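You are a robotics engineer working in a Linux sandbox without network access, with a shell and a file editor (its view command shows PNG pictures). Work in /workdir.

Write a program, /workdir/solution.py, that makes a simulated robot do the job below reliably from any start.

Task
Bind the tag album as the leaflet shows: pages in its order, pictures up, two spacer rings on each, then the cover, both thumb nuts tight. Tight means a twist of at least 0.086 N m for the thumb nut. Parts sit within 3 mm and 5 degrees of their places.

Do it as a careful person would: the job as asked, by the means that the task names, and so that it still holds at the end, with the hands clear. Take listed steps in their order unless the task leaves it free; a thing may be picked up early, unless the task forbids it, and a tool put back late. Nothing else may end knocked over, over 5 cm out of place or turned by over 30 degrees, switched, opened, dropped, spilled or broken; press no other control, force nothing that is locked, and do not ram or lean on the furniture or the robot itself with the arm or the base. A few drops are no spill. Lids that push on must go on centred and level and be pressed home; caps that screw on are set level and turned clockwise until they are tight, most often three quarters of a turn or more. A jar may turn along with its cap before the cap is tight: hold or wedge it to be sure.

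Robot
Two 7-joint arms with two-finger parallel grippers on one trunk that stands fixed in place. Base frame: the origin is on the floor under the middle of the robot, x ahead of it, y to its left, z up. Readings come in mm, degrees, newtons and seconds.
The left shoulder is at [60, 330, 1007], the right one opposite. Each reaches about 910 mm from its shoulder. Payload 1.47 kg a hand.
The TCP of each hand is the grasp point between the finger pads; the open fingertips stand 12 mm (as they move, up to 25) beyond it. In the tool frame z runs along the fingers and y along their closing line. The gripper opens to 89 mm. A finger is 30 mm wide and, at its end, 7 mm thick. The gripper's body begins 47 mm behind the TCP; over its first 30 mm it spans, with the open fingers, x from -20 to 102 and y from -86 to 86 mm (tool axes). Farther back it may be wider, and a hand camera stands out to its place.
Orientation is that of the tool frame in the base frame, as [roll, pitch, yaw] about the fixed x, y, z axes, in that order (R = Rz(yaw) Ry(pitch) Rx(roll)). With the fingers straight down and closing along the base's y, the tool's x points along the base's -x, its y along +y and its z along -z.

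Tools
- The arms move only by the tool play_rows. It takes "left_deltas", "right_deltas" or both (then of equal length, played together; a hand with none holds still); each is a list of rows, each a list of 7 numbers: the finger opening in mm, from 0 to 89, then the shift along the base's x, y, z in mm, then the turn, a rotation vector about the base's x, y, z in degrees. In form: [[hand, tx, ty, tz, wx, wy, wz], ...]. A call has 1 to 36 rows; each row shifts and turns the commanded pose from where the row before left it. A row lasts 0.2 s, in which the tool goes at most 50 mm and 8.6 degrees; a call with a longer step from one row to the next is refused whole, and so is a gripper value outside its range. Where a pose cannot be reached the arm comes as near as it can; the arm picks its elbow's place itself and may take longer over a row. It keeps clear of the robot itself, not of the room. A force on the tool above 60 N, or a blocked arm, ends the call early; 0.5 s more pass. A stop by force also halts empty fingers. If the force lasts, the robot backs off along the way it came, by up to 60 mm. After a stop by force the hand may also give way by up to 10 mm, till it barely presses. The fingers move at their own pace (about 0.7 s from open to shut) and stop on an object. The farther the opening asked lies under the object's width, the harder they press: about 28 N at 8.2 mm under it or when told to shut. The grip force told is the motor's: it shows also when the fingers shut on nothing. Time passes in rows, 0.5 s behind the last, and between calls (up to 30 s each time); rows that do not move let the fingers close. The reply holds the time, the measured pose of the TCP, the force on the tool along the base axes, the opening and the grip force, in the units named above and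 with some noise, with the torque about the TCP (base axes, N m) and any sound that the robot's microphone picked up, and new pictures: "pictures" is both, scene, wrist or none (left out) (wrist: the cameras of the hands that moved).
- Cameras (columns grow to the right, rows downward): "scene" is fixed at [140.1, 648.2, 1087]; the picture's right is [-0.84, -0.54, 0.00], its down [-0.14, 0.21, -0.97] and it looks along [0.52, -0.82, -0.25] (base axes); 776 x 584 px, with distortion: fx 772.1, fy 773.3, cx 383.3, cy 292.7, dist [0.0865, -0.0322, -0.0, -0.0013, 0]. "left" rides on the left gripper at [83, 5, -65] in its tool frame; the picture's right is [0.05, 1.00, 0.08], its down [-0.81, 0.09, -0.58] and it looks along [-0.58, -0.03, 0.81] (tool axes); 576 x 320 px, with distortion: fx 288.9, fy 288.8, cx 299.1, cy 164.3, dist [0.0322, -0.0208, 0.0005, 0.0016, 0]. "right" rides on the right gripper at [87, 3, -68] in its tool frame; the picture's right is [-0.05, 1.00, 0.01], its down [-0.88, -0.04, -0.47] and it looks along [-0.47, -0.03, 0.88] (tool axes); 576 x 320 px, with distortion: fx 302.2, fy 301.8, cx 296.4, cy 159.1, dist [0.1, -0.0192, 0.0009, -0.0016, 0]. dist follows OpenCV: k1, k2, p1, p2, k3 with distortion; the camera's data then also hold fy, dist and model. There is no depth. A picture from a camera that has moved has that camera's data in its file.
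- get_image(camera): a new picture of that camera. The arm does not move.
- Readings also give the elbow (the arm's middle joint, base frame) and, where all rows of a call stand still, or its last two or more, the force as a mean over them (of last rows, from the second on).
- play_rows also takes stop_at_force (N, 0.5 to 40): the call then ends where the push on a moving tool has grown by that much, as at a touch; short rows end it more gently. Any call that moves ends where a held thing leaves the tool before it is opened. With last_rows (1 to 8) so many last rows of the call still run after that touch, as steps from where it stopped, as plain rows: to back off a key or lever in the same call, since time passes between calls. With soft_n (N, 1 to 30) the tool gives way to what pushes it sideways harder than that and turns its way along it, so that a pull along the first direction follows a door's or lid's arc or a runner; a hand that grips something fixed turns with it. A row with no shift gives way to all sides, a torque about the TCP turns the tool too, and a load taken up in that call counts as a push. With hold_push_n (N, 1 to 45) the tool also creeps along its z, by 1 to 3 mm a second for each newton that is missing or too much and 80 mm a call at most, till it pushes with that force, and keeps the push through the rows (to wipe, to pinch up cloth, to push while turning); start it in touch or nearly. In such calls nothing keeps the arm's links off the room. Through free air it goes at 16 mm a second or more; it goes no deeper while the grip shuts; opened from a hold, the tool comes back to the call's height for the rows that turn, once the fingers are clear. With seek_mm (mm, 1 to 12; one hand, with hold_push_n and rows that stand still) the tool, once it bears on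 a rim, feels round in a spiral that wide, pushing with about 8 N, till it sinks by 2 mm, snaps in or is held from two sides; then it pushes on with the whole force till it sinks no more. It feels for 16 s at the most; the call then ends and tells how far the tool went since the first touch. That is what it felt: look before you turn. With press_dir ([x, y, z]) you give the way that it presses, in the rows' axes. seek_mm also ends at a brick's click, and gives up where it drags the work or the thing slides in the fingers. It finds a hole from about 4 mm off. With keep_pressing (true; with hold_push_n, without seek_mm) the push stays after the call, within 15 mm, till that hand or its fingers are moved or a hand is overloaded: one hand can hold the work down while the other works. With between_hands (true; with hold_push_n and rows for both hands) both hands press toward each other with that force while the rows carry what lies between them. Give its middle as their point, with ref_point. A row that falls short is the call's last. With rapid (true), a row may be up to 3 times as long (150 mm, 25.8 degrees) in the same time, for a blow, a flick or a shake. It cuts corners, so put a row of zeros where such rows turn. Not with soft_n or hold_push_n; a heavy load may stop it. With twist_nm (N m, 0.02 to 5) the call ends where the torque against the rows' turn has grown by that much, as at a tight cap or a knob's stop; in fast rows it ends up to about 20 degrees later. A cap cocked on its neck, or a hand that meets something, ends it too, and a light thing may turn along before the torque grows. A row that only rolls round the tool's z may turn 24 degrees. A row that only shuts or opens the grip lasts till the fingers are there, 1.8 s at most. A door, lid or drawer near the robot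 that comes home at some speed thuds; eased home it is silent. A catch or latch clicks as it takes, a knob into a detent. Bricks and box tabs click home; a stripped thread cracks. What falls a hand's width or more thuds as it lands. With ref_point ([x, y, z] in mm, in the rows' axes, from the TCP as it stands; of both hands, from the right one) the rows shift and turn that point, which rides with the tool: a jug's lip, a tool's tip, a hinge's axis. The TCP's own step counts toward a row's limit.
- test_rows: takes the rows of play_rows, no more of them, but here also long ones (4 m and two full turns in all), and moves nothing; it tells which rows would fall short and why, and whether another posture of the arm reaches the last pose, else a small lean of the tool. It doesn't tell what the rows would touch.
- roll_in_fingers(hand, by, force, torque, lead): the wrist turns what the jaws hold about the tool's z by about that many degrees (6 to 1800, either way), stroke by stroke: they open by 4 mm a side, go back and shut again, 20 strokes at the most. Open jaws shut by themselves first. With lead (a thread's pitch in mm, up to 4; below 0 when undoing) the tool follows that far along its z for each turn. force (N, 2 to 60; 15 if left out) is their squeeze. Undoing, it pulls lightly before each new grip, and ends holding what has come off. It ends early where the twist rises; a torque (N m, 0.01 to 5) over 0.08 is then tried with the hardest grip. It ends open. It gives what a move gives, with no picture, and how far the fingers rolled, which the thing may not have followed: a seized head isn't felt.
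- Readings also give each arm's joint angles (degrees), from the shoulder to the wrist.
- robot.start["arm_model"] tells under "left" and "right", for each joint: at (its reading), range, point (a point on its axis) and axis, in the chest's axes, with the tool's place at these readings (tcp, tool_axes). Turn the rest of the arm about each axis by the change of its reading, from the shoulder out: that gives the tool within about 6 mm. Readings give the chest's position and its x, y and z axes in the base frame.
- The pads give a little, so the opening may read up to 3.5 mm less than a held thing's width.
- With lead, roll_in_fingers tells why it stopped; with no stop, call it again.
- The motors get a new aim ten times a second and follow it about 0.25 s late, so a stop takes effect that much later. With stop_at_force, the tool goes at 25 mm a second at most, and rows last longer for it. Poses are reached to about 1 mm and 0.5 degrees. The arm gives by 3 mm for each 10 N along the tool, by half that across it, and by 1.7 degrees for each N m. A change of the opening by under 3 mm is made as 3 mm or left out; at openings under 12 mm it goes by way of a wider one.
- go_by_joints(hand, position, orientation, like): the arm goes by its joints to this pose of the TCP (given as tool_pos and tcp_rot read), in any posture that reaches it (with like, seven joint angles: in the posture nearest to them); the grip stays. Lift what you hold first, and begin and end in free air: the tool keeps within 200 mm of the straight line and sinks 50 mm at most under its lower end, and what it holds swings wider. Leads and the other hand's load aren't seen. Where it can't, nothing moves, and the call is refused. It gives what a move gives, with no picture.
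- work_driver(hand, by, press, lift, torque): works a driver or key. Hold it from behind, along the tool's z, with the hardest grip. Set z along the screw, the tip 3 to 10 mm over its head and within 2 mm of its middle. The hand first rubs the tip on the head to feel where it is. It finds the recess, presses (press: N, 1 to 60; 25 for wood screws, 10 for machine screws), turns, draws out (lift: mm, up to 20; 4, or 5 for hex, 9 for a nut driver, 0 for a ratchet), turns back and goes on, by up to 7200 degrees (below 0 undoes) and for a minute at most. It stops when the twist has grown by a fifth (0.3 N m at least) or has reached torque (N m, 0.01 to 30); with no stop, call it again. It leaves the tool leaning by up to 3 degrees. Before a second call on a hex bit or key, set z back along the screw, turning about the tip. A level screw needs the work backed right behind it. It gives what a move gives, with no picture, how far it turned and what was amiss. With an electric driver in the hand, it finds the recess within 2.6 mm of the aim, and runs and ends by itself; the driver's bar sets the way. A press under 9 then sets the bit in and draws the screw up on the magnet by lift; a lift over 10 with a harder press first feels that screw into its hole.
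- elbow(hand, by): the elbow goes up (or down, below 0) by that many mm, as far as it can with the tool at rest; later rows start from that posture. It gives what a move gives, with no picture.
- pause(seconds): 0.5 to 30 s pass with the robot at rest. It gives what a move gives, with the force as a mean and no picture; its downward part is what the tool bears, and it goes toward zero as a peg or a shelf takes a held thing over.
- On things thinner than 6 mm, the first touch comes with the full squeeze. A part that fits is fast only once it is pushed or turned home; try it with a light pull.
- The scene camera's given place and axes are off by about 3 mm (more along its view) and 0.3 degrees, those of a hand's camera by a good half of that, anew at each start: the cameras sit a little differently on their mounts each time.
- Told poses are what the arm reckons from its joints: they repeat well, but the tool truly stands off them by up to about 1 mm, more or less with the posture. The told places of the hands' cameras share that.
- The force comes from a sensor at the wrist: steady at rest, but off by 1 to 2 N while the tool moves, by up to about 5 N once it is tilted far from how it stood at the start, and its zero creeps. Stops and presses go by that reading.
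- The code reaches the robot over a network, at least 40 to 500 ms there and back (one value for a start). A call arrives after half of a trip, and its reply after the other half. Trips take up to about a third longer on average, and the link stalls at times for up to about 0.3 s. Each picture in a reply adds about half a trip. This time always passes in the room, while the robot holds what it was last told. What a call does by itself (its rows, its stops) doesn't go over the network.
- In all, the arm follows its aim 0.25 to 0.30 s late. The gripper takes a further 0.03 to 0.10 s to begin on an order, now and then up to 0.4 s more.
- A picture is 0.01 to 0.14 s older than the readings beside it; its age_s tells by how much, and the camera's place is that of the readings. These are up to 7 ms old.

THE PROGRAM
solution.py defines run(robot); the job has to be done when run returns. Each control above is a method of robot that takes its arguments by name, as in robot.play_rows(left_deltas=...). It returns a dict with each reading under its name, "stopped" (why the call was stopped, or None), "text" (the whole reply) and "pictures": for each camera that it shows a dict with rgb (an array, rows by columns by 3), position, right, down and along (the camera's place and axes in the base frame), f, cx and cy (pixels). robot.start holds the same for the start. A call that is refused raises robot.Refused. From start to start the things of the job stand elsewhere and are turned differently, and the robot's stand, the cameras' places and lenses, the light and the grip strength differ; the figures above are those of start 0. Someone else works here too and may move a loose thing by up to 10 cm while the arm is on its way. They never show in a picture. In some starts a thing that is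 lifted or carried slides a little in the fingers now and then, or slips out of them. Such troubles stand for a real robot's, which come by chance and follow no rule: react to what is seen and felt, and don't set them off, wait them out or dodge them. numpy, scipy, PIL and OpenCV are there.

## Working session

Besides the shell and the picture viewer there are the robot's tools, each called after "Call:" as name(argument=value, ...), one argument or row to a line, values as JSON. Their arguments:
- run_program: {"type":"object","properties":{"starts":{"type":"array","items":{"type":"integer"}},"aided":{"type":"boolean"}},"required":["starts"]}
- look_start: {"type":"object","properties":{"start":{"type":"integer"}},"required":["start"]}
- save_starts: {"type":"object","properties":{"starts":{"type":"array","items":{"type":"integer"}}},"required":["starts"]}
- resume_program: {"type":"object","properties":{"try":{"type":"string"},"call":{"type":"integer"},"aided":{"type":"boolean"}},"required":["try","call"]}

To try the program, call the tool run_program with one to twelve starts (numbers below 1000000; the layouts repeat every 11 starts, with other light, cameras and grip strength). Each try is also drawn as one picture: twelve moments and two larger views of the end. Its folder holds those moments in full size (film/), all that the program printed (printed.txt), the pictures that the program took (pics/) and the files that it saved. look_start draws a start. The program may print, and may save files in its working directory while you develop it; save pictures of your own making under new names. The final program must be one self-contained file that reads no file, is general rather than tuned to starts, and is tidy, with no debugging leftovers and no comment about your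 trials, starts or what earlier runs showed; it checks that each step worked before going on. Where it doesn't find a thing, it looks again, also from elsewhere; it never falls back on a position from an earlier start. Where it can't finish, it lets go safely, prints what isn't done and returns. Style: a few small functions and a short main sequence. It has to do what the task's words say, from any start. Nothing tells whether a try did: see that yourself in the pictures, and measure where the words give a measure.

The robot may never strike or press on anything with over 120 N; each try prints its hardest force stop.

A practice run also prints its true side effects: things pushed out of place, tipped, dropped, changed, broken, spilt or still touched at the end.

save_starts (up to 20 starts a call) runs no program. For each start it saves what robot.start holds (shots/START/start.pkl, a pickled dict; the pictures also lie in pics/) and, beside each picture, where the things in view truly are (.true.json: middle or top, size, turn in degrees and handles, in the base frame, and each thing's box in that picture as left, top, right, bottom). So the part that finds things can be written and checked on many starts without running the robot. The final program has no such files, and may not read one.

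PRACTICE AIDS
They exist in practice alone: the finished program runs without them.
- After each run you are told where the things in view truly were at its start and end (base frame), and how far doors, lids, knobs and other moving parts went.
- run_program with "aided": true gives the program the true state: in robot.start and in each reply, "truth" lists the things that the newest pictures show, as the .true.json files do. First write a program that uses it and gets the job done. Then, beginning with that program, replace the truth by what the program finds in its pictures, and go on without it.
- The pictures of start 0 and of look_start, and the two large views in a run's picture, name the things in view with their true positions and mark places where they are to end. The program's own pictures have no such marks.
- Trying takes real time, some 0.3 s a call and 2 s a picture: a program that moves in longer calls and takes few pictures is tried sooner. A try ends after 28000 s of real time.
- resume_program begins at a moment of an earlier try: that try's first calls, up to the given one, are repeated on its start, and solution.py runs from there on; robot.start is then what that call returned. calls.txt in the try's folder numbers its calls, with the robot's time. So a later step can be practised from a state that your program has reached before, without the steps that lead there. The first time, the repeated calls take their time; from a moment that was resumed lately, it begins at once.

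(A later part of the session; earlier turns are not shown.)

View /workdir/tmp/m.png

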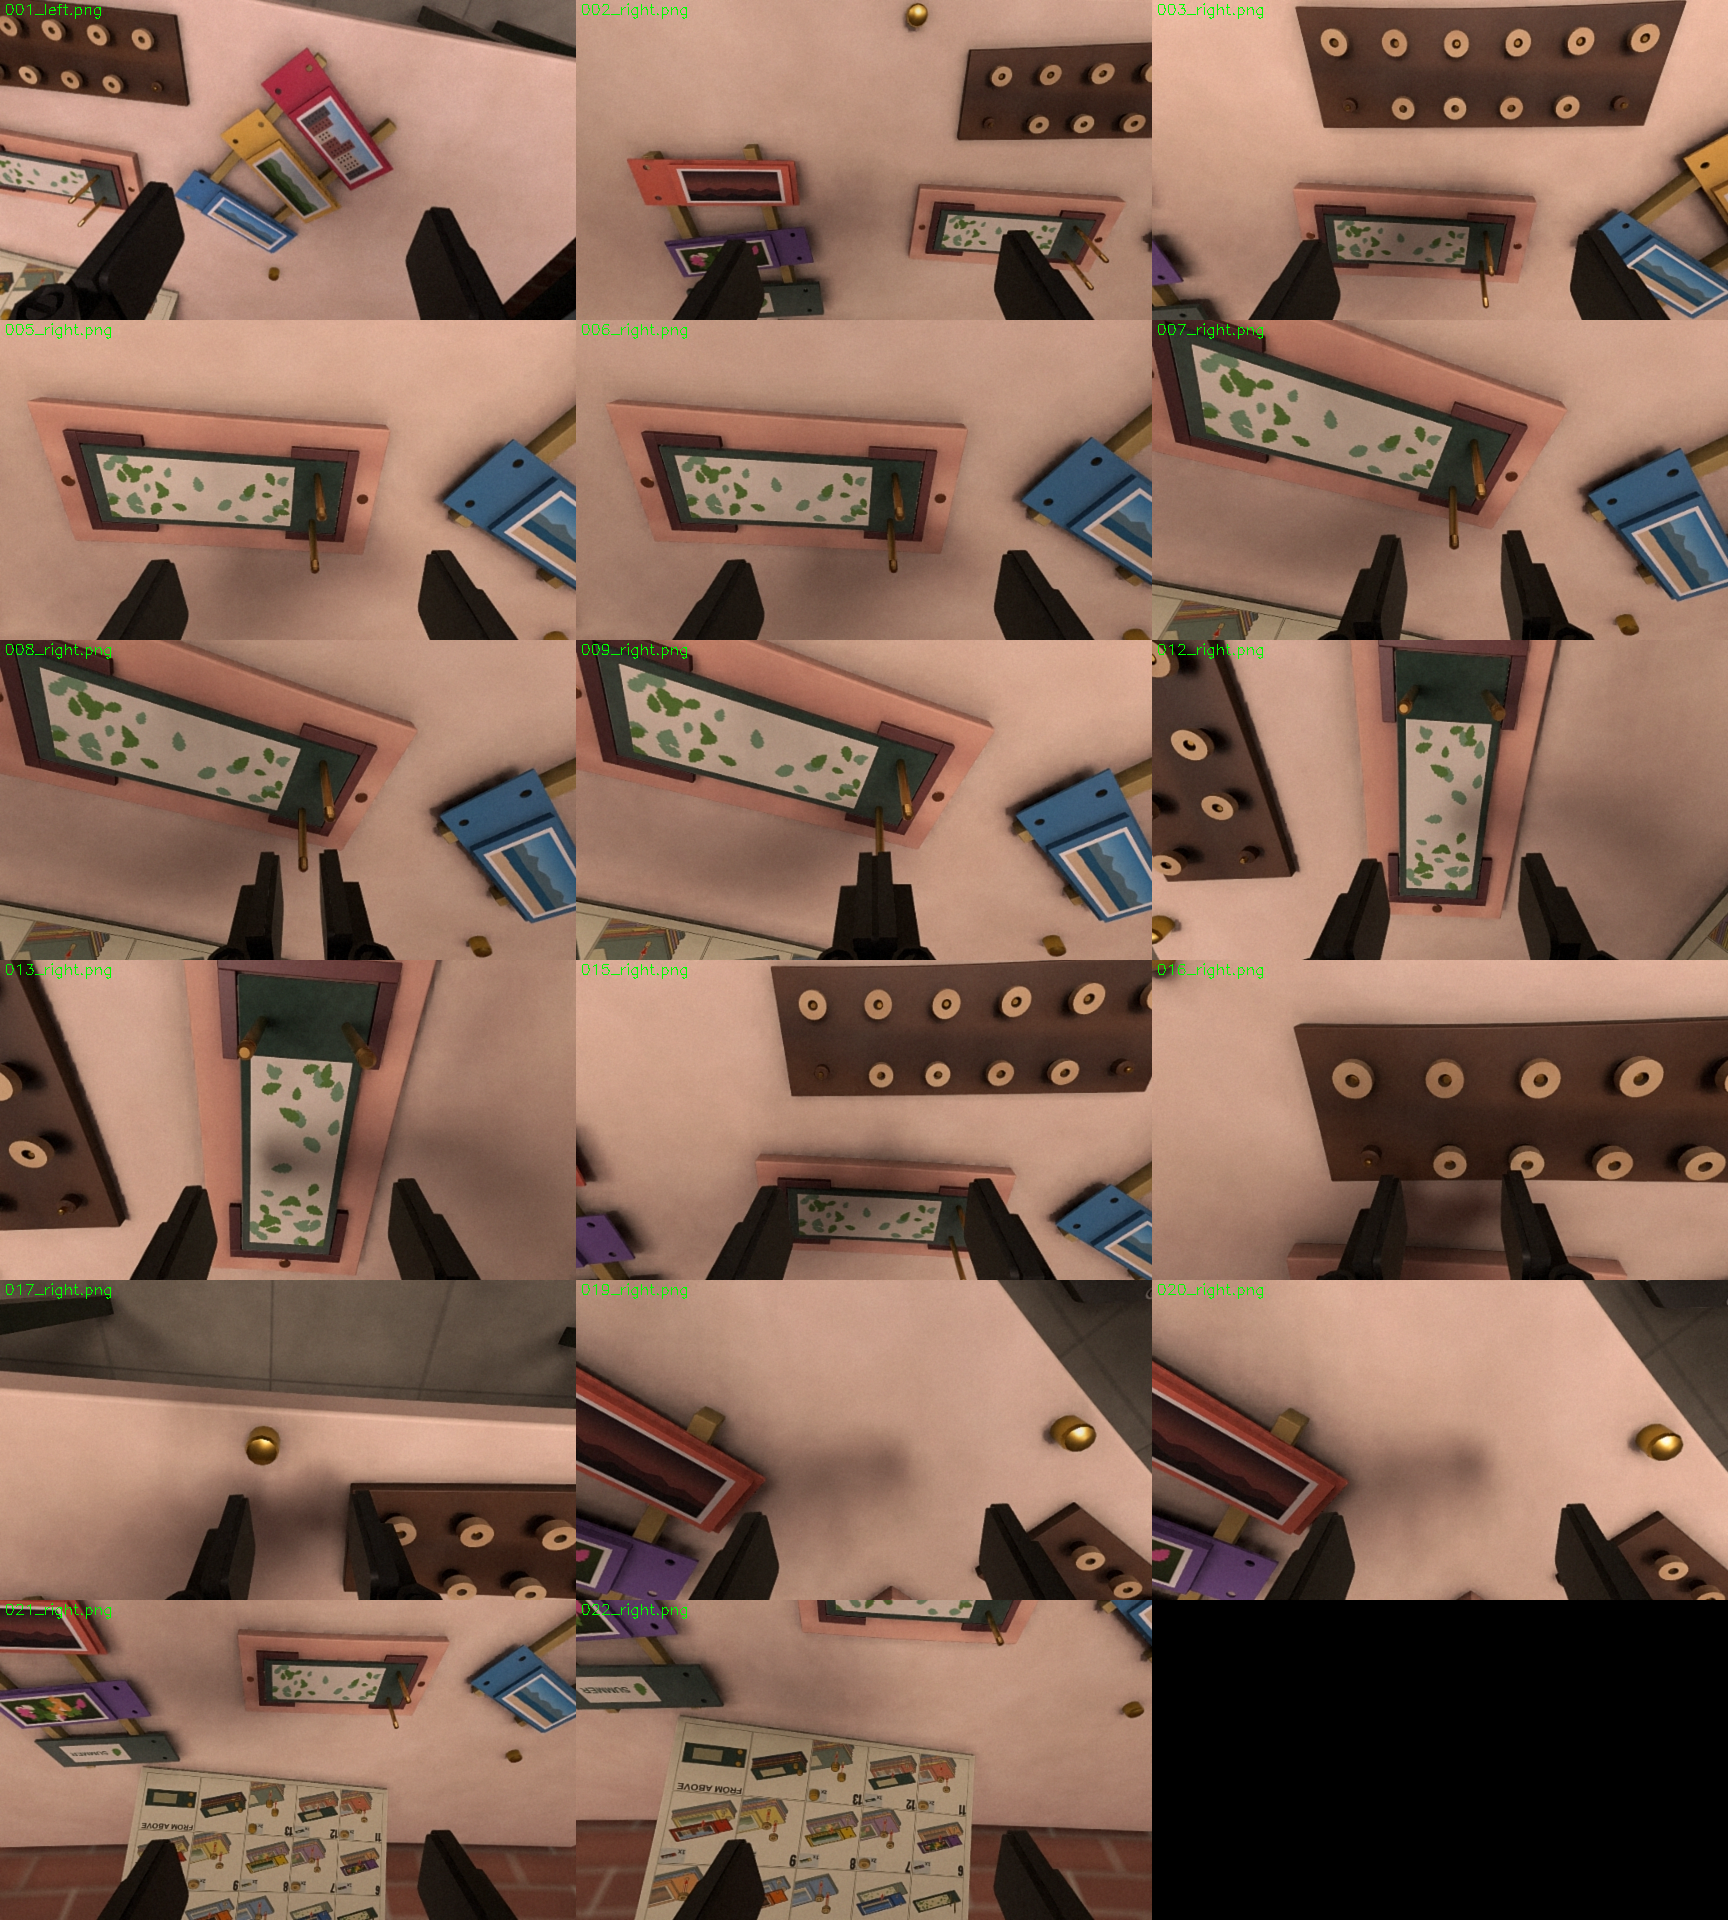

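View /workdir/runs/002_start0/film.png

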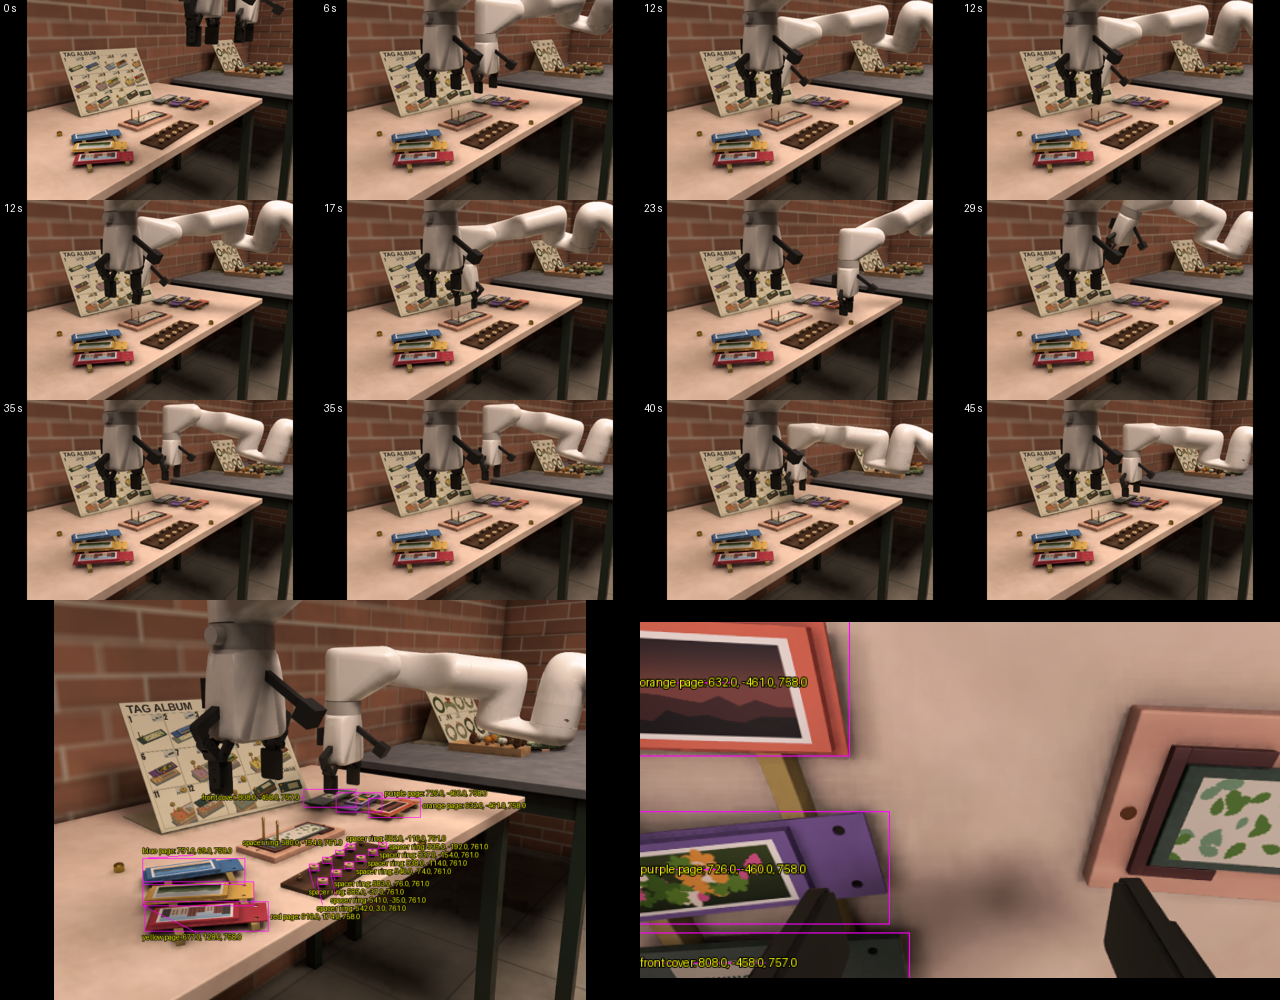

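```bash
cd /workdir && python3 -c "
from PIL import Image
d='runs/002_start0/pics/'
cr=[('008_right',(270,100,390,240)),('013_right',(220,10,400,130)),('016_right',(180,50,420,200)),('017_right',(230,140,300,195)),('020_right',(470,130,540,195)),('008_right',(430,125,576,230))]
W=Image.new('RGB',(1650,1000))
for i,(n,b) in enumerate(cr):
    im=Image.open(d+n+'.png').crop(b);s=min(550/im.width,500/im.height)
    W.paste(im.resize((int(im.width*s),int(im.height*s)),Image.BICUBIC),(550*(i%3),500*(i//3)))
W.save('tmp/z.png')
"; python3 -c "import torch" ; pip list 2>/dev/null | head -50
```

```text
Traceback (most recent call last):
  File "<string>", line 1, in <module>
    import torch
ModuleNotFoundError: No module named 'torch'
```

View /workdir/tmp/z.png

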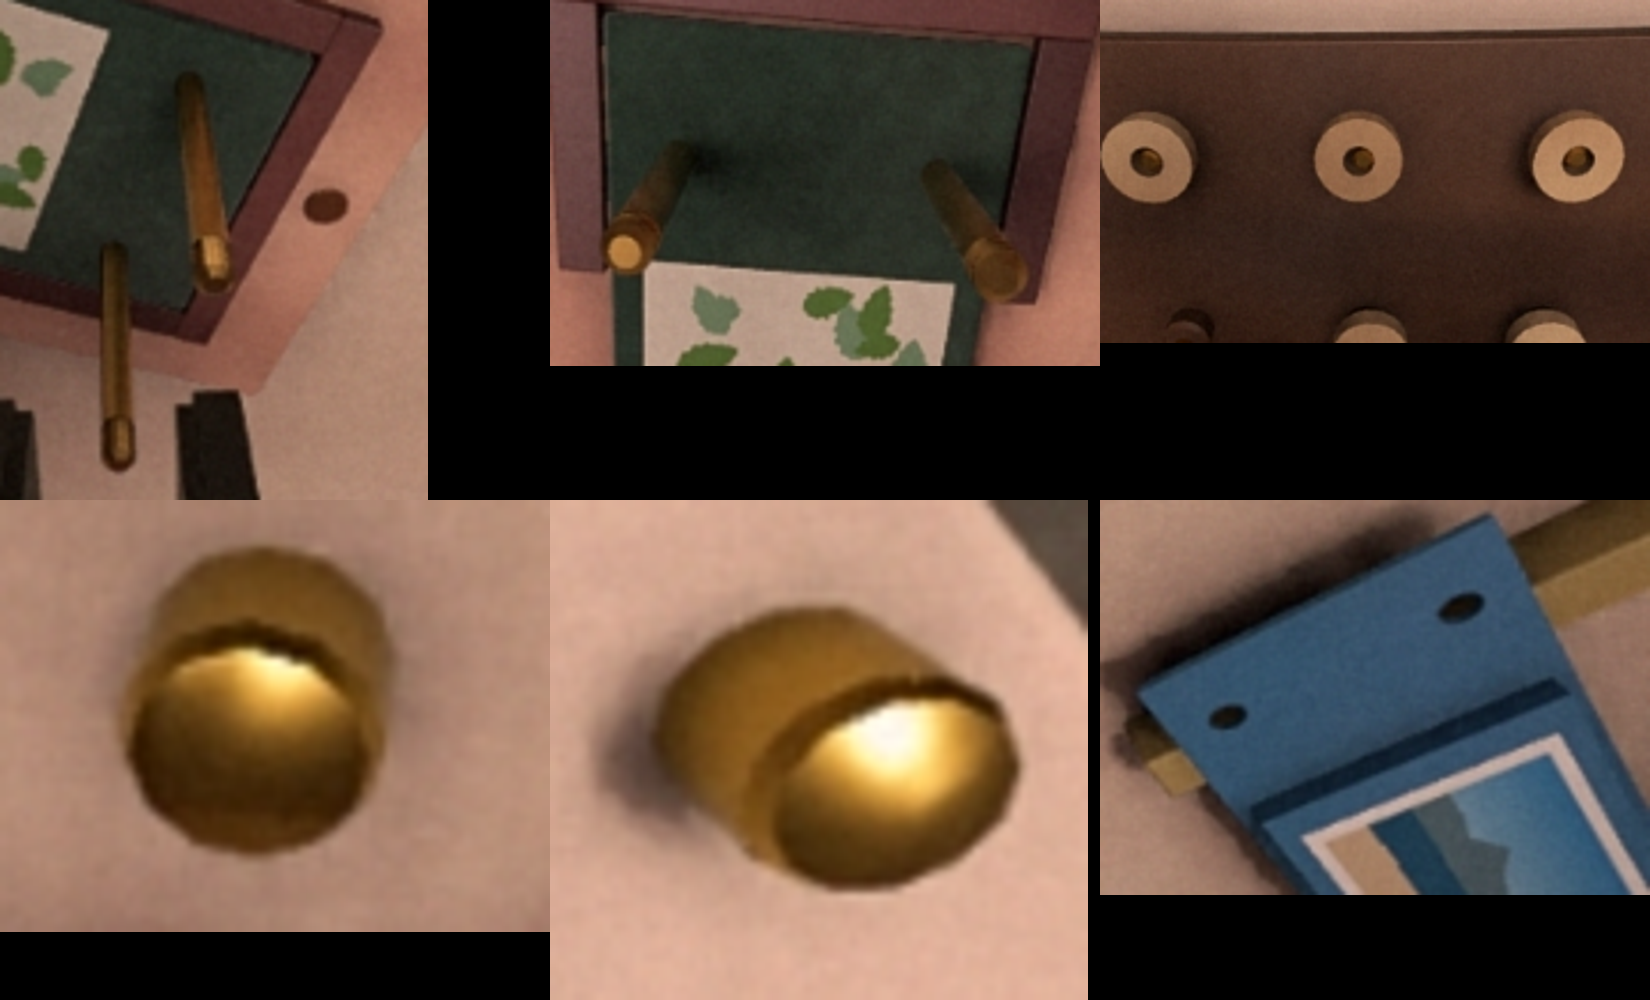

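```bash
cd /workdir && cat > tmp/dev.py <<'E'
import json,cv2,numpy as np,pickle,glob,os
np.set_printoptions(precision=2,suppress=True,linewidth=200)
def load(f):
    f=f[:-4] if f.endswith('.png') else f
    p={k:(np.array(v) if isinstance(v,list) else v) for k,v in json.load(open(f+'.json')).items()}
    p['rgb']=cv2.imread(f+'.png')[...,::-1].copy();return p
def proj(p,P):
    d=np.asarray(P,float)-p['position']
    z=d@p['along'];x=d@p['right']/z;y=d@p['down']/z
    k1,k2,p1,p2,k3=p['dist'];r=x*x+y*y;g=1+k1*r+k2*r*r
    u=(x*g+2*p1*x*y+p2*(r+2*x*x))*p['f']+p['cx'];v=(y*g+p1*(r+2*y*y)+2*p2*x*y)*p['fy']+p['cy']
    return np.stack([np.where((r>2.5)|(z<0),-9,u),v],-1)
def ray(p,uv):
    K=np.array([[p['f'],0,p['cx']],[0,p['fy'],p['cy']],[0,0,1]])
    x,y=cv2.undistortPoints(np.array([[uv]],float),K,np.array(p['dist'],float))[0,0]
    d=x*p['right']+y*p['down']+p['along'];return d/np.linalg.norm(d)
def onz(p,uv,z):
    d=ray(p,uv);return p['position']+d*(z-p['position'][2])/d[2]
def tri(obs):
    A=0;b=0
    for p,uv in obs:
        d=ray(p,uv);M=np.eye(3)-np.outer(d,d);A=A+M;b=b+M@p['position']
    X=np.linalg.solve(A,b);return X,[proj(p,X)-uv for p,uv in obs]
def ortho(p,c,yaw,L,W,s):
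    a=np.radians(yaw);e1=np.array([np.cos(a),np.sin(a),0]);e2=np.array([np.sin(a),-np.cos(a),0])
    U,V=np.meshgrid(np.arange(-L/2,L/2,1/s),np.arange(-W/2,W/2,1/s))
    uv=proj(p,np.array(c)+U[...,None]*e1+V[...,None]*e2).astype('f4')
    return cv2.remap(p['rgb'],uv[...,0],uv[...,1],cv2.INTER_CUBIC)[...,::-1].copy()
E
cd /workdir && python3 -c "
import sys;sys.path.insert(0,'tmp')
from dev import *
d='runs/002_start0/pics/'
a=load(d+'008_right');b=load(d+'013_right')
f=lambda x,y:(270+x/3.571-.5,100+y/3.571-.5)
g=lambda x,y:(220+(x-550)/3.056-.5,10+y/3.056-.5)
print('tip1',tri([(a,f(216,281)),(b,g(625,252))]))
print('tip2',tri([(a,f(119,461)),(b,g(1008,277))]))
print('base1',tri([(a,f(188,80)),(b,g(683,157))]))
print('base2',tri([(a,f(114,251)),(b,g(938,176))]))
print('corner',tri([(a,f(313,57)),(b,g(608,13))]))
c=load(d+'017_right');e=load(d+'020_right')
print('nut',tri([(c,(230+250/7.857-.5,140+(752-500)/7.857-.5)),(e,(470+(895-550)/7.857-.5,130+(795-500)/7.857-.5))]))
print('nutfoot',tri([(c,(230+268/7.857-.5,140+(648-500)/7.857-.5)),(e,(470+(772-550)/7.857-.5,130+(695-500)/7.857-.5))]))
p=load(d+'002_right');q=load(d+'001_left')
im=[ortho(p,[632,-461,762],87,190,70,8),ortho(p,[632,-461,756.5],87,190,70,8)]
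for i in im:
  for x in range(-90,91,10): cv2.putText(i,'|%d'%x,(int((x+95)*8)-2,20),0,.5,(0,0,0))
cv2.imwrite('tmp/z.png',np.vstack(im))
"
```

```text
tip1 (array([701.33, -94.44, 803.15]), [array([-2.09,  0.74]), array([-2.02, -2.97])])
tip2 (array([736.29, -98.32, 803.04]), [array([-1.45,  0.86]), array([-1.54, -2.55])])
base1 (array([701.51, -94.61, 756.19]), [array([-1.73,  0.6 ]), array([-1.4, -2.2])])
base2 (array([735.88, -98.39, 758.03]), [array([-1.06,  0.49]), array([-0.89, -1.57])])
corner (array([693.83, -77.2 , 755.99]), [array([-2.01,  0.51]), array([-1.77, -2.79])])
nut (array([ 486.09, -262.21,  750.4 ]), [array([-0.16, -0.27]), array([-0.03,  0.22])])
nutfoot (array([ 485.89, -262.47,  736.73]), [array([-0.23, -0.38]), array([-0.07,  0.34])])
```

View /workdir/tmp/z.png

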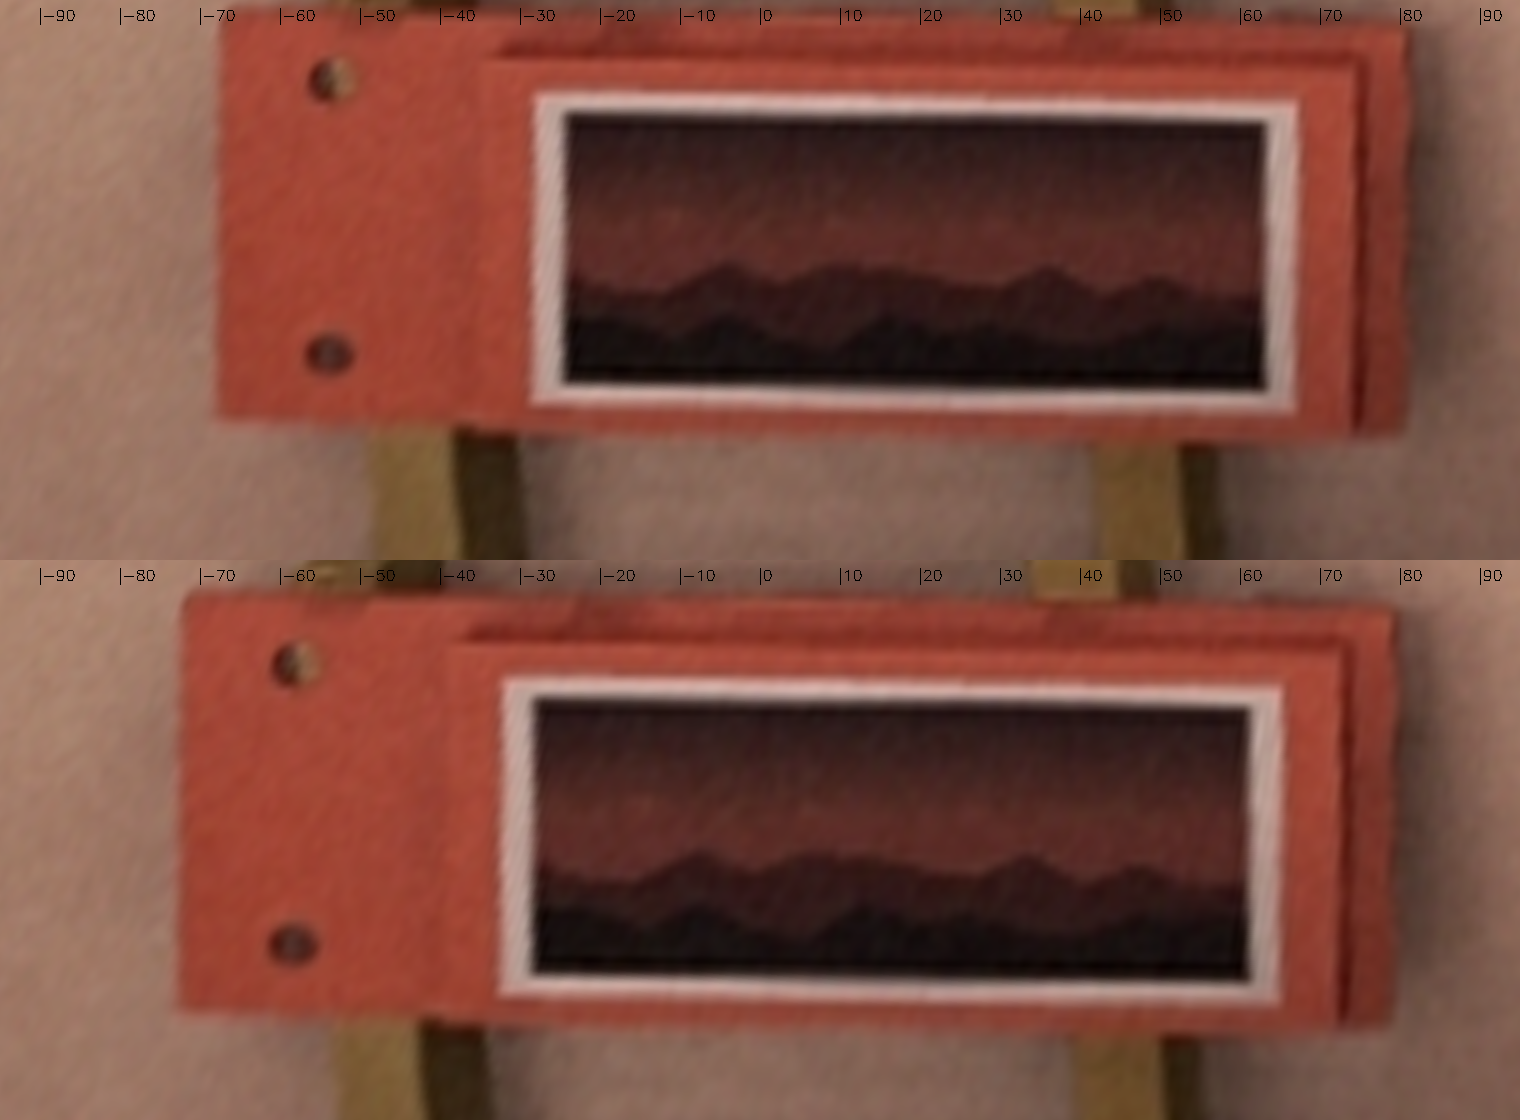

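```bash
cd /workdir && mkdir -p src && cat > src/core0.py <<'E'
import numpy as np, cv2, time, pickle
from scipy.spatial.transform import Rotation as Rot
np.set_printoptions(precision=2,suppress=True,linewidth=200)
UP=np.array([0.,0,1])
def wrap(a): return (a+180)%360-180
def unit(a): return np.array([np.cos(np.radians(a)),np.sin(np.radians(a)),0.])
def azimuth(v): return np.degrees(np.arctan2(v[1],v[0]))
def turn(v): return Rot.from_rotvec(np.asarray(v,float),degrees=True).as_matrix()
def rotvec(R): return Rot.from_matrix(R).as_rotvec(degrees=True)
def attitude(heading,pitch=0,roll=0):
    return turn(UP*heading)@turn([roll,0,0])@turn([0,-pitch,0])@np.diag([1.,-1,-1])
def split(R):
    ax=np.cross(-UP,R[:,2]);s=np.linalg.norm(ax)
    lean=ax/max(s,1e-9)*np.degrees(np.arctan2(s,-R[2,2]))
    return lean,azimuth((turn(-lean)@R)[:,0])
LOG=[]
class Arm:
    def __init__(s,robot,name):
        s.robot,s.name,s.side=robot,name,1 if name=='left' else -1
        s.shoulder=np.array([60.,330*s.side,1007]);s.reply=robot.start;s.grip=89;s.aim=s.pose()
    def read(s,k): return np.array(s.reply[s.name+'_'+k],float)
    def pose(s): return s.read('tool_pos'),Rot.from_euler('xyz',s.read('tcp_rot'),degrees=True).as_matrix()
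    def slack(s,p,R):
        d=p-246.8*R[:,2]-s.shoulder;a=d@R[:,2]
        return 647.5-np.hypot(a,np.sqrt(d@d-a*a)-76)
    def out(s,p): return azimuth(np.asarray(p)-s.shoulder)
    def coords(s,p,R):
        lean,h=split(R);return np.r_[p,lean,s.out(p)+wrap(h-s.out(p))]
    def note(s,tag):
        p,R=s.pose();r=s.reply
        ex=[f'{k}: {v}' for k,v in r.items() if not k.startswith(('left_','right_','chest','t','pictures','stopped')) and 'allow' not in k]
        print(len(LOG),tag,s.name[0],'t',r['t'],'p',p,'e',(p-s.aim[0]).round(1),rotvec(R@s.aim[1].T).round(1),'F',s.read('wrist_force'),s.read('wrist_torque'),'w',s.read('width'),s.read('grip_force'),'J',s.read('joint angles').round().astype(int),r['stopped'] or '',*ex)
        LOG.append(dict(r,tag=tag,arm=s.name))
    def home(s,p,R):
        a=s.out(p)
        s.reply=s.robot.go_by_joints(hand=s.name,position=list(map(float,p)),orientation=Rot.from_matrix(R).as_euler('xyz',degrees=True).tolist(),like=[-s.side*a,15,0,105,0,60,s.side*wrap(split(R)[1]-a)])
        s.aim=np.array(p,float),R;s.note('home')
    def move(s,*poses,grip=None,step=35,tag='',rest=0,pic=False,**k):
        if grip is not None: s.grip=grip
        rows=[];p0,R0=s.aim
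        for p,R in poses:
            p=np.array(p,float)
            a,b=s.coords(p0,R0),s.coords(p,R);d=b-a
            n=int(max(1,np.ceil(np.linalg.norm(d[:3])/step),np.ceil((np.linalg.norm(d[3:6])+abs(d[6]))/8.4)))
            for i in range(1,n+1):
                c=a+d*i/n;p1,R1=c[:3],turn(c[3:6])@attitude(c[6])
                rows.append([float(s.grip),*map(float,p1-p0),*map(float,rotvec(R1@R0.T))]);p0,R0=p1,R1
        rows+=[[float(s.grip),0,0,0,0,0,0]]*rest
        s.aim=p0,R0
        for i in range(0,len(rows),36):
            if pic and i+36>=len(rows): k['pictures']='wrist' if pic is True else pic
            s.reply=s.robot.play_rows(**{s.name+'_deltas':rows[i:i+36]},**k)
            if s.reply['stopped']: break
        s.note(tag)
        if s.reply['stopped']: s.aim=s.pose()
        return s.reply
def save():
    pickle.dump(LOG,open('log.pkl','wb'))
E
cat > src/exp1.py <<'E'
def run(robot):
    L,R=Arm(robot,'left'),Arm(robot,'right')
    rings=np.array([t['centre'] for t in robot.start['truth'] if t['name']=='spacer ring']) if isinstance(robot.start['truth'],list) else None
    c=rings.mean(0)
    cam={}
    for a in (L,R):
        p,M=a.pose();pic=robot.start['pictures'][a.name]
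        cam[a]=M.T@(pic['position']-p),M.T@(pic['along']-0.12*pic['down'])
        a.home([480,400*a.side,1000],attitude(0,20))
    for a in (L,R):
        o,ax=cam[a]
        for rel,pitch,dist in [(0,25,250),(0,25,170),(0,0,170),(0,45,170),(45,25,170),(90,25,170),(135,25,170),(135,0,170),(90,0,170),(45,0,170),(-45,0,170),(-90,0,170),(-135,0,170),(-135,25,170),(-90,25,170),(-45,25,170),(0,25,140)]:
            M=attitude(a.out(c)+rel,pitch);p=c-M@(o+ax*dist)
            if a.slack(p,M)<2: print('skip',rel,pitch);continue
            a.move((p,M),rest=2,pic=True,tag='cal')
        for y in (0,100,-100):
            p=np.array([720,y,860.]);M=attitude(a.out(p),25)
            print(a.slack(p,M))
            a.move((p,M),rest=2,pic=True,tag='jig')
        a.move(([480,400*a.side,1000],attitude(0,20)))
    save()
E
cat src/core0.py src/exp1.py > solution.py
```

```text
(no output)
```

Call:
run_program(
  starts=[0,3],
  aided=true,
)

```text
start 0: the program ran to its end; ended at 98 s after 42 calls; force stops 0; side effects: none; picture: runs/003_start0/film.png
truly, at the start (base frame, mm): blue page middle [751.0, 69.0, 758.0], turned 53.0 degrees; spacer ring middle [580.0, -154.0, 761.0], turned 109.0 degrees; spacer ring middle [582.0, -116.0, 761.0], turned -96.0 degrees; orange page middle [632.0, -461.0, 758.0], turned 87.0 degrees; spacer ring middle [583.0, -76.0, 761.0], turned 71.0 degrees; spacer ring middle [585.0, -37.0, 761.0], turned -75.0 degrees; purple page middle [726.0, -460.0, 758.0], turned -86.0 degrees; spacer ring middle [535.0, -192.0, 761.0], turned 76.0 degrees; spacer ring middle [537.0, -154.0, 761.0], turned 96.0 degrees; yellow page middle [677.0, 128.0, 758.0], turned 39.0 degrees; spacer ring middle [538.0, -114.0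, 761.0], turned -86.0 degrees; spacer ring middle [540.0, -74.0, 761.0], turned 106.0 degrees; red page middle [616.0, 174.0, 758.0], turned 41.0 degrees; spacer ring middle [541.0, -35.0, 761.0], turned -104.0 degrees; spacer ring middle [542.0, 3.0, 761.0], turned 94.0 degrees; front cover middle [808.0, -458.0, 757.0], turned -90.0 degrees
truly, at the end (base frame, mm): blue page middle [751.0, 69.0, 758.0], turned 53.0 degrees; spacer ring middle [580.0, -154.0, 761.0], turned 109.0 degrees; spacer ring middle [582.0, -116.0, 761.0], turned -96.0 degrees; orange page middle [632.0, -461.0, 758.0], turned 87.0 degrees; spacer ring middle [583.0, -76.0, 761.0], turned 71.0 degrees; spacer ring middle [585.0, -37.0, 761.0], turned -75.0 degrees; purple page middle [726.0, -460.0, 758.0], turned -86.0 degrees; spacer ring middle [535.0, -192.0, 761.0], turned 76.0 degrees; spacer ring middle [537.0, -154.0, 761.0], turned 96.0 degrees; yellow page middle [677.0, 128.0, 758.0], turned 39.0 degrees; spacer ring middle [538.0, -114.0, 761.0], turned -86.0 degrees; spacer ring middle [540.0, -74.0, 761.0], turned 106.0 degrees; red page middle [616.0, 174.0, 758.0], turned 41.0 degrees; spacer ring middle [541.0, -35.0, 761.0], turned -104.0 degrees; spacer ring middle [542.0, 3.0, 761.0], turned 94.0 degrees; front cover middle [808.0, -458.0, 757.0], turned -90.0 degrees
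far as the arm can: row 6 (row 6: joint 6, 7 at its end (1 is at the shoulder); short by 4.0 mm and 8.0 degrees)
32 cal r t 79.2 p [ 506.4 -142.4  853. ] e [-38.8 -71.   -0.4] [-18.4   5.5  52.5] F [-0.4 -0.1 -0.6] [-0.02 -0.05  0.01] w 88.8 0.0 J [  67   88 -102   80 -106  -94  176]  right hand out of reach, approached as far as the arm can: row 1 (row 1: joint 6, 7 at its end (1 is at the shoulder); short by 4.0 mm and 7.0 degrees)
33 cal r t 80.0 p [ 506.  -143.9  853.1] e [-59.1 -73.4  -0.3] [-16.3  13.2  97.1] F [-0.4  0.  -0.2] [-0.01 -0.05  0.02] w 88.8 0.1 J [  67   88 -102   81 -106  -94  175]  right hand out of reach, approached as far as the arm can: row 1 (row 1: joint 6, 7 at its end (1 is at the shoulder); short by 4.0 mm and 7.0 degrees)
34 cal r t 80.8 p [ 506.1 -143.5  852.1] e [ -71.3 -107.5   18.3] [ 8.  27.1 92.5] F [-0.2 -0.1  0. ] [ 0.   -0.03  0.02] w 88.8 0.1 J [  67   89 -102   80 -107  -94  176]  right hand out of reach, approached as far as the arm can: row 1 (row 1: joint 6, 7 at its end (1 is at the shoulder); short by 14.0 mm and 8.0 degrees)
35 cal r t 83.5 p [ 457.8 -146.2  852.7] e [ -71.8 -107.9   18.9] [-13.2  24.8  92.6] F [-0.1  0.1 -0.2] [-0.03 -0.02 -0.01] w 88.8 0.1 J [  89   73  -95  113 -112  -70  123] 
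36 cal r t 86.1 p [ 426.  -181.1  852.4] e [ -71.4 -107.3   18.6] [-26.9   8.4  92.8] F [-0.3  0.2 -0.2] [-0.03 -0.04 -0.01] w 88.8 0.0 J [  94   52  -96  136 -106  -55   56] 
37 cal r t 88.7 p [ 429.4 -227.7  822.6] e [ -71.9 -107.6   19. ] [-24.5 -13.2  92.4] F [-0.2 -0.2 -0.1] [ 0.02 -0.03 -0.01] w 88.8 0.2 J [  66   38  -78  136 -106  -56   -6] 
81.02401825538516
38 jig r t 91.5 p [ 647.9 -107.8  877.8] e [ -72.1 -107.8   17.8] [-24.7 -13.8  92.5] F [-0.3 -0.2 -0.1] [ 0.03 -0.05 -0.02] w 88.8 0.0 J [  29   72  -66   35 -104  -81   52] 
31.350113066085555
39 jig r t 92.3 p [ 646.7 -102.3  877.9] e [ -73.3 -202.3   17.9] [-23.5 -14.9  86.7] F [-0.1  0.  -0.1] [ 0.   -0.03 -0.01] w 88.8 0.0 J [  25   75  -66   24 -103  -83   58]  right hand out of reach, approached as far as the arm can: row 1 (row 1: the arm is stretched; short by 28.0 mm and 2.0 degrees)
119.86903810689967
40 jig r t 94.6 p [ 647.2 -302.   877.5] e [ -72.8 -202.    17.5] [-26.3  -9.   86.5] F [-0.4 -0.1  0. ] [ 0.   -0.06 -0.02] w 88.8 0.1 J [  25   63  -68   67 -105  -78   31] 
41  r t 97.6 p [ 407.4 -601.3 1018.1] e [ -72.6 -201.3   18.1] [-20.1   0.   89. ] F [0.  0.1 0. ] [-0.02 -0.02 -0.02] w 88.8 0.1 J [   1   37  -76   89 -130  -87   10]

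start 3: the program ran to its end; ended at 109 s after 41 calls; force stops 0; side effects: none; picture: runs/003_start3/film.png
truly, at the start (base frame, mm): blue page middle [601.0, 383.0, 760.0], turned 113.0 degrees; spacer ring middle [614.0, 54.0, 764.0], turned 71.0 degrees; spacer ring middle [620.0, 93.0, 764.0], turned -107.0 degrees; orange page middle [677.0, 420.0, 760.0], turned -61.0 degrees; spacer ring middle [625.0, 133.0, 764.0], turned -117.0 degrees; spacer ring middle [633.0, 173.0, 764.0], turned 82.0 degrees; purple page middle [706.0, -220.0, 760.0], turned 103.0 degrees; spacer ring middle [568.0, 20.0, 764.0], turned -110.0 degrees; spacer ring middle [572.0, 61.0, 764.0], turned -113.0 degrees; yellow page middle [795.0, -200.0, 760.0], turned -92.0 degrees; spacer ring middle [578.0, 100.0, 764.0], turned 90.0 degrees; spacer ring middle [584.0, 139.0, 764.0], turned 83.0 degrees; red page middle [751.0, 445.0, 760.0], turned -65.0 degrees; spacer ring middle [593.0, 180.0, 764.0], turned -80.0 degrees; spacer ring middle [599.0, 220.0, 764.0], turned -108.0 degrees; front cover middle [885.0, -201.0, 759.0], turned -92.0 degrees
truly, at the end (base frame, mm): blue page middle [601.0, 383.0, 760.0], turned 113.0 degrees; spacer ring middle [614.0, 54.0, 764.0], turned 71.0 degrees; spacer ring middle [620.0, 93.0, 764.0], turned -107.0 degrees; orange page middle [677.0, 420.0, 760.0], turned -61.0 degrees; spacer ring middle [625.0, 133.0, 764.0], turned -117.0 degrees; spacer ring middle [633.0, 173.0, 764.0], turned 82.0 degrees; purple page middle [706.0, -220.0, 760.0], turned 103.0 degrees; spacer ring middle [568.0, 20.0, 764.0], turned -110.0 degrees; spacer ring middle [572.0, 61.0, 764.0], turned -113.0 degrees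; yellow page middle [795.0, -200.0, 760.0], turned -92.0 degrees; spacer ring middle [578.0, 100.0, 764.0], turned 90.0 degrees; spacer ring middle [584.0, 139.0, 764.0], turned 83.0 degrees; red page middle [751.0, 445.0, 760.0], turned -65.0 degrees; spacer ring middle [593.0, 180.0, 764.0], turned -80.0 degrees; spacer ring middle [599.0, 220.0, 764.0], turned -108.0 degrees; front cover middle [885.0, -201.0, 759.0], turned -92.0 degrees
F [-0.1  0.1  0. ] [-0.01 -0.02  0.  ] w 88.8 0.1 J [ 30  55  20  56 -17  71   8] 
26 cal r t 70.2 p [546.3  78.8 816.6] e [0.9 0.1 1.2] [-0.1  0.   0. ] F [ 0.3 -0.3  0. ] [0.03 0.03 0.05] w 88.8 0.1 J [ 56  35 -23 122 -30 -24  34] 
27 cal r t 73.4 p [590.7  74.2 835.9] e [0.5 0.4 1.2] [ 0.3  0.2 -0.2] F [ 0.3 -0.3  0.2] [0.03 0.04 0.03] w 88.8 0.0 J [-12  57  59  92 -39  41 -32] 
28 cal r t 76.1 p [624.6  80.9 835.6] e [1.2 0.3 0.9] [-0.  -0.1 -0.2] F [0.1 0.2 0.1] [-0.04  0.01  0.01] w 88.8 0.1 J [  8  76  62  42 -35  82 -88] 
skip 135 25
29 cal r t 79.1 p [608.9 112.8 847.2] e [0.7 0.7 0.5] [-0.2 -0.1 -0. ] F [-0.1  0.2  0.1] [-0.03 -0.01  0.01] w 88.8 0.2 J [  20   69   55   43  -51   84 -120] 
30 cal r t 81.5 p [602.6 107.4 847.1] e [0.9 0.6 0.4] [-0.2 -0.1 -0. ] F [ 0.2  0.3 -0.1] [-0.05  0.03  0.  ] w 88.8 0.1 J [ 17  66  54  50 -48  81 -74] 
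31 cal r t 83.8 p [593.6 107.5 847. ] e [ 0.2 -0.2  0.3] [-0.2  0.   0.2] F [-0.3  0.2  0.1] [-0.04 -0.04  0.  ] w 88.8 0.1 J [ 16  63  50  54 -45  78 -29] 
32 cal r t 87.2 p [589.5 121.9 847. ] e [ 0.5 -0.6  0.3] [ 0.1 -0.2  0.2] F [0.  0.3 0.3] [-0.06  0.    0.  ] w 88.8 0.0 J [ 23  61  38  52 -34  76  59] 
33 cal r t 89.6 p [596.1 127.1 846.7] e [ 0.6 -0.7 -0. ] [-0.  -0.1 -0.1] F [ 0.  -0.3 -0.2] [ 0.03 -0.01  0.  ] w 88.8 0.0 J [ 28  62  30  46 -27  77 100] 
34 cal r t 92.0 p [604.2 126.8 847. ] e [ 0.4 -0.1  0.3] [ 0.   0.  -0.1] F [0.2 0.3 0. ] [-0.05  0.03  0.  ] w 88.8 0.1 J [ 32  64  22  41 -20  78 142] 
skip -135 25
skip -90 25
35 cal r t 95.9 p [555.3 125.2 834.2] e [ 0.2 -0.5 -0.5] [ 0.1 -0.   0. ] F [ 0.   0.  -0.1] [-0.01 -0.01  0.  ] w 88.8 0.1 J [ 24  43  30  88 -55  50  86] 
36 cal r t 98.7 p [561.8  91.1 804.3] e [ 0.4 -0.4 -0.2] [-0.2  0.1  0.1] F [0.  0.2 0.4] [-0.05  0.02  0.  ] w 88.8 0.2 J [  3  44  41 102 -59  26  40] 
81.02401825538516
37 jig r t 101.0 p [720.6  -1.4 859. ] e [ 0.6 -1.4 -1. ] [-0.1 -0.   0.2] F [0.  0.2 0.1] [-0.03 -0.01 -0.01] w 88.8 0.0 J [ -3  53  42  78 -49  40  26] 
31.350113066085555
38 jig r t 102.8 p [720.   99.  858.7] e [ 0.  -1.  -1.3] [-0.1  0.2 -0.2] F [0.1 0.1 0.3] [-0.02  0.02  0.01] w 88.8 0.0 J [ 12  63  41  57 -47  48  19] 
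119.86903810689967
39 jig r t 105.2 p [ 719.9 -101.1  859.4] e [-0.1 -1.1 -0.6] [ 0.1 -0.2  0.2] F [0.1 0.2 0.1] [-0.03  0.    0.  ] w 88.8 0.1 J [-15  45  42  92 -49  34  29] 
40  r t 108.5 p [ 479.6 -401.1  999.7] e [-0.4 -1.1 -0.3] [ 0.2 -0.3  0.1] F [ 0.4 -0.1  0.1] [0.   0.05 0.  ] w 88.8 0.1 J [-51 -29  36 140  31  48 -34]
```

```bash
cd /workdir; sed -E 's/ F \[.*\] w [0-9. ]+J/ J/' runs/003_start0/printed.txt | cut -c1-170 | head -38
```

```text
0 home l t 3.2 p [ 480.3  400.6 1000.5] e [0.3 0.6 0.5] [-0.2  0.  -0.2] J [-11 -23   0 141   6  43 -15] 
1 home r t 6.6 p [ 479.8 -400.2 1000.3] e [-0.2 -0.2  0.3] [ 0.2 -0.2  0.1] J [-11 -24   0 141   6  43 -15] 
2 cal l t 10.4 p [529.  -78.7 918.6] e [-0.3 -0.3 -0.2] [ 0.1 -0.1  0.1] J [ 18  19  25 112 -17  26  12] 
3 cal l t 12.0 p [526.6 -73.1 838. ] e [-0.9 -0.6 -0.5] [ 0.1 -0.1  0.1] J [ 22  26  18 116 -25  15  19] 
4 cal l t 13.7 p [554.7 -96.4 846.4] e [-0.3 -0.3 -0.2] [-0.   0.1 -0.1] J [ 26  45  22  74 -17  64   9] 
5 cal l t 15.9 p [508.5 -56.3 821.3] e [-0.5  0.4 -0.1] [-0.3 -0.   0.2] J [ 64  32 -32 132 -29 -30  35] 
6 cal l t 18.9 p [ 519.5 -100.   838.5] e [-0.6 -0.5 -0. ] [-0.2  0.1  0.1] J [ 70  33 -25 104 -13  31  65] 
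7 cal l t 21.5 p [ 533.3 -123.7  837.8] e [-0.6  0.  -0.7] [ 0.  -0.1  0. ] J [ 70  52 -30  69  -1  67 100] 
skip 135 25
8 cal l t 24.4 p [557.6 -94.6 845.9] e [-0.5  0.4 -0.7] [-0.   0.2 -0. ] J [ 58  47 -28  74  22  65 124] 
9 cal l t 26.6 p [556.7 -95.8 846.6] e [-0.8  0.4 -0. ] [-0.1 -0.  -0. ] J [ 53  45 -19  74  15  63  82] 
10 cal l t 28.8 p [555.8 -96.6 846.4] e [-0.4  0.1 -0.2] [0.  0.  0.2] J [ 48  44 -10  75   8  62  41] 
11 cal l t 32.1 p [553.6 -94.6 846. ] e [-0.9  0.2 -0.6] [-0.1 -0.1  0.1] J [ 37  42   5  76  -4  61 -43] 
12 cal l t 34.3 p [554.  -93.  846.5] e [-1.1  0.6 -0.1] [ 0.1 -0.1  0.2] J [ 31  43  14  76 -11  62 -84] 
13 cal l t 36.5 p [555.6 -92.1 846. ] e [-0.8  1.  -0.6] [ 0.1 -0.1 -0.1] J [  25   45   22   75  -18   63 -126] 
skip -135 25
14 cal l t 39.4 p [577.7 -65.5 838.4] e [-1.   0.6 -0.1] [0.1 0.1 0. ] J [  14   50   25   71    6   66 -102] 
15 cal l t 42.0 p [550.3 -58.  838.3] e [-1.4  0.7 -0.2] [-0.   0.1 -0.2] J [ 18  31  19 105  20  32 -69] 
16 cal l t 44.6 p [526.4 -70.2 807.9] e [-0.4  0.1 -0.5] [ 0.1 -0.1 -0. ] J [ 49  29  -8 117  14  10 -11] 
81.02401825538516
17 jig l t 47.0 p [718.7  -0.  859.6] e [-1.3 -0.  -0.4] [-0.2  0.1 -0.2] J [ 36  44 -13  82  16  31 -10] 
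119.86903810689967
18 jig l t 48.7 p [718.4  99.4 859.2] e [-1.6 -0.6 -0.8] [-0.3 -0.   0.1] J [ 32  37 -14  94  18  26 -11] 
31.350113066085555
19 jig l t 50.9 p [ 719.  -100.1  859.1] e [-1.  -0.1 -0.9] [-0.2  0.   0.1] J [ 39  56 -10  60  12  40  -5] 
20  l t 55.1 p [478.9 399.7 999.5] e [-1.1 -0.3 -0.5] [ 0.  -0.2  0. ] J [ 24 -28 -32 141 -18  44   3] 
21 cal r t 57.9 p [ 494.8 -125.5  914.3] e [-0.6  0.2  0.2] [-0.2 -0.1 -0. ] J [  6  -7  20 144   6  18  -5] 
22 cal r t 59.5 p [ 499.6 -121.1  834.1] e [-0.1  0.5  0.3] [-0.2 -0.1  0.1] J [  7   7  16 145 -15   3  12] 
23 cal r t 61.1 p [ 532.2 -105.6  854. ] e [-0.6  0.4  0.6] [-0.2 -0.1  0.1] J [  6  19  20 114  -9  49   6] 
24 cal r t 63.5 p [ 480.2 -130.6  808.3] e [-0.4  0.1  0.3] [-0.1 -0.  -0. ] J [ 54  22 -32 158 -13 -44  17] 
25 cal r t 66.5 p [ 534.8 -153.4  834. ] e [-0.4  0.4  0.2] [-0.1 -0.3  0.1] J [  25   35  -26  100 -128  -49   78] 
26 cal r t 69.4 p [ 582.9 -151.2  834.3] e [-0.1  0.3  0.5] [-0.1 -0.2 -0.1] J [  13   76  -24   27 -134  -90   65] 
27 cal r t 70.2 p [ 582.8 -151.3  834.4] e [-32.4 -35.3   0.6] [  0.1  -0.3 -44.7] J [  13   76  -25   25 -133  -91   65]  right hand out of reach, approached as far as t
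28 cal r t 72.1 p [ 547.3 -139.4  853.1] e [-33.4 -35.7  -0.3] [ 18.2  -6.5 -40.7] J [  30   33  -23   94 -145  -45   50] 
29 cal r t 74.3 p [ 534.7 -154.4  854.1] e [-32.7 -36.    0.7] [  8.2 -17.7 -40.5] J [  57   33  -48  101 -148  -40  101] 
30 cal r t 76.5 p [ 514.8 -155.7  852.8] e [-32.7 -36.4  -0.6] [ -6.3 -18.2 -40.3] J [  71   51  -68   94 -142  -54  148] 
31 cal r t 78.3 p [ 507.4 -142.1  853.1] e [-24.5 -56.   -0.3] [-18.7  -1.5   8.4] J [  66   89 -102   79 -107  -95  176]  right hand out of reach, approached as far as t
32 cal r t 79.2 p [ 506.4 -142.4  853. ] e [-38.8 -71.   -0.4] [-18.4   5.5  52.5] J [  67   88 -102   80 -106  -94  176]  right hand out of reach, approached as far as t
```

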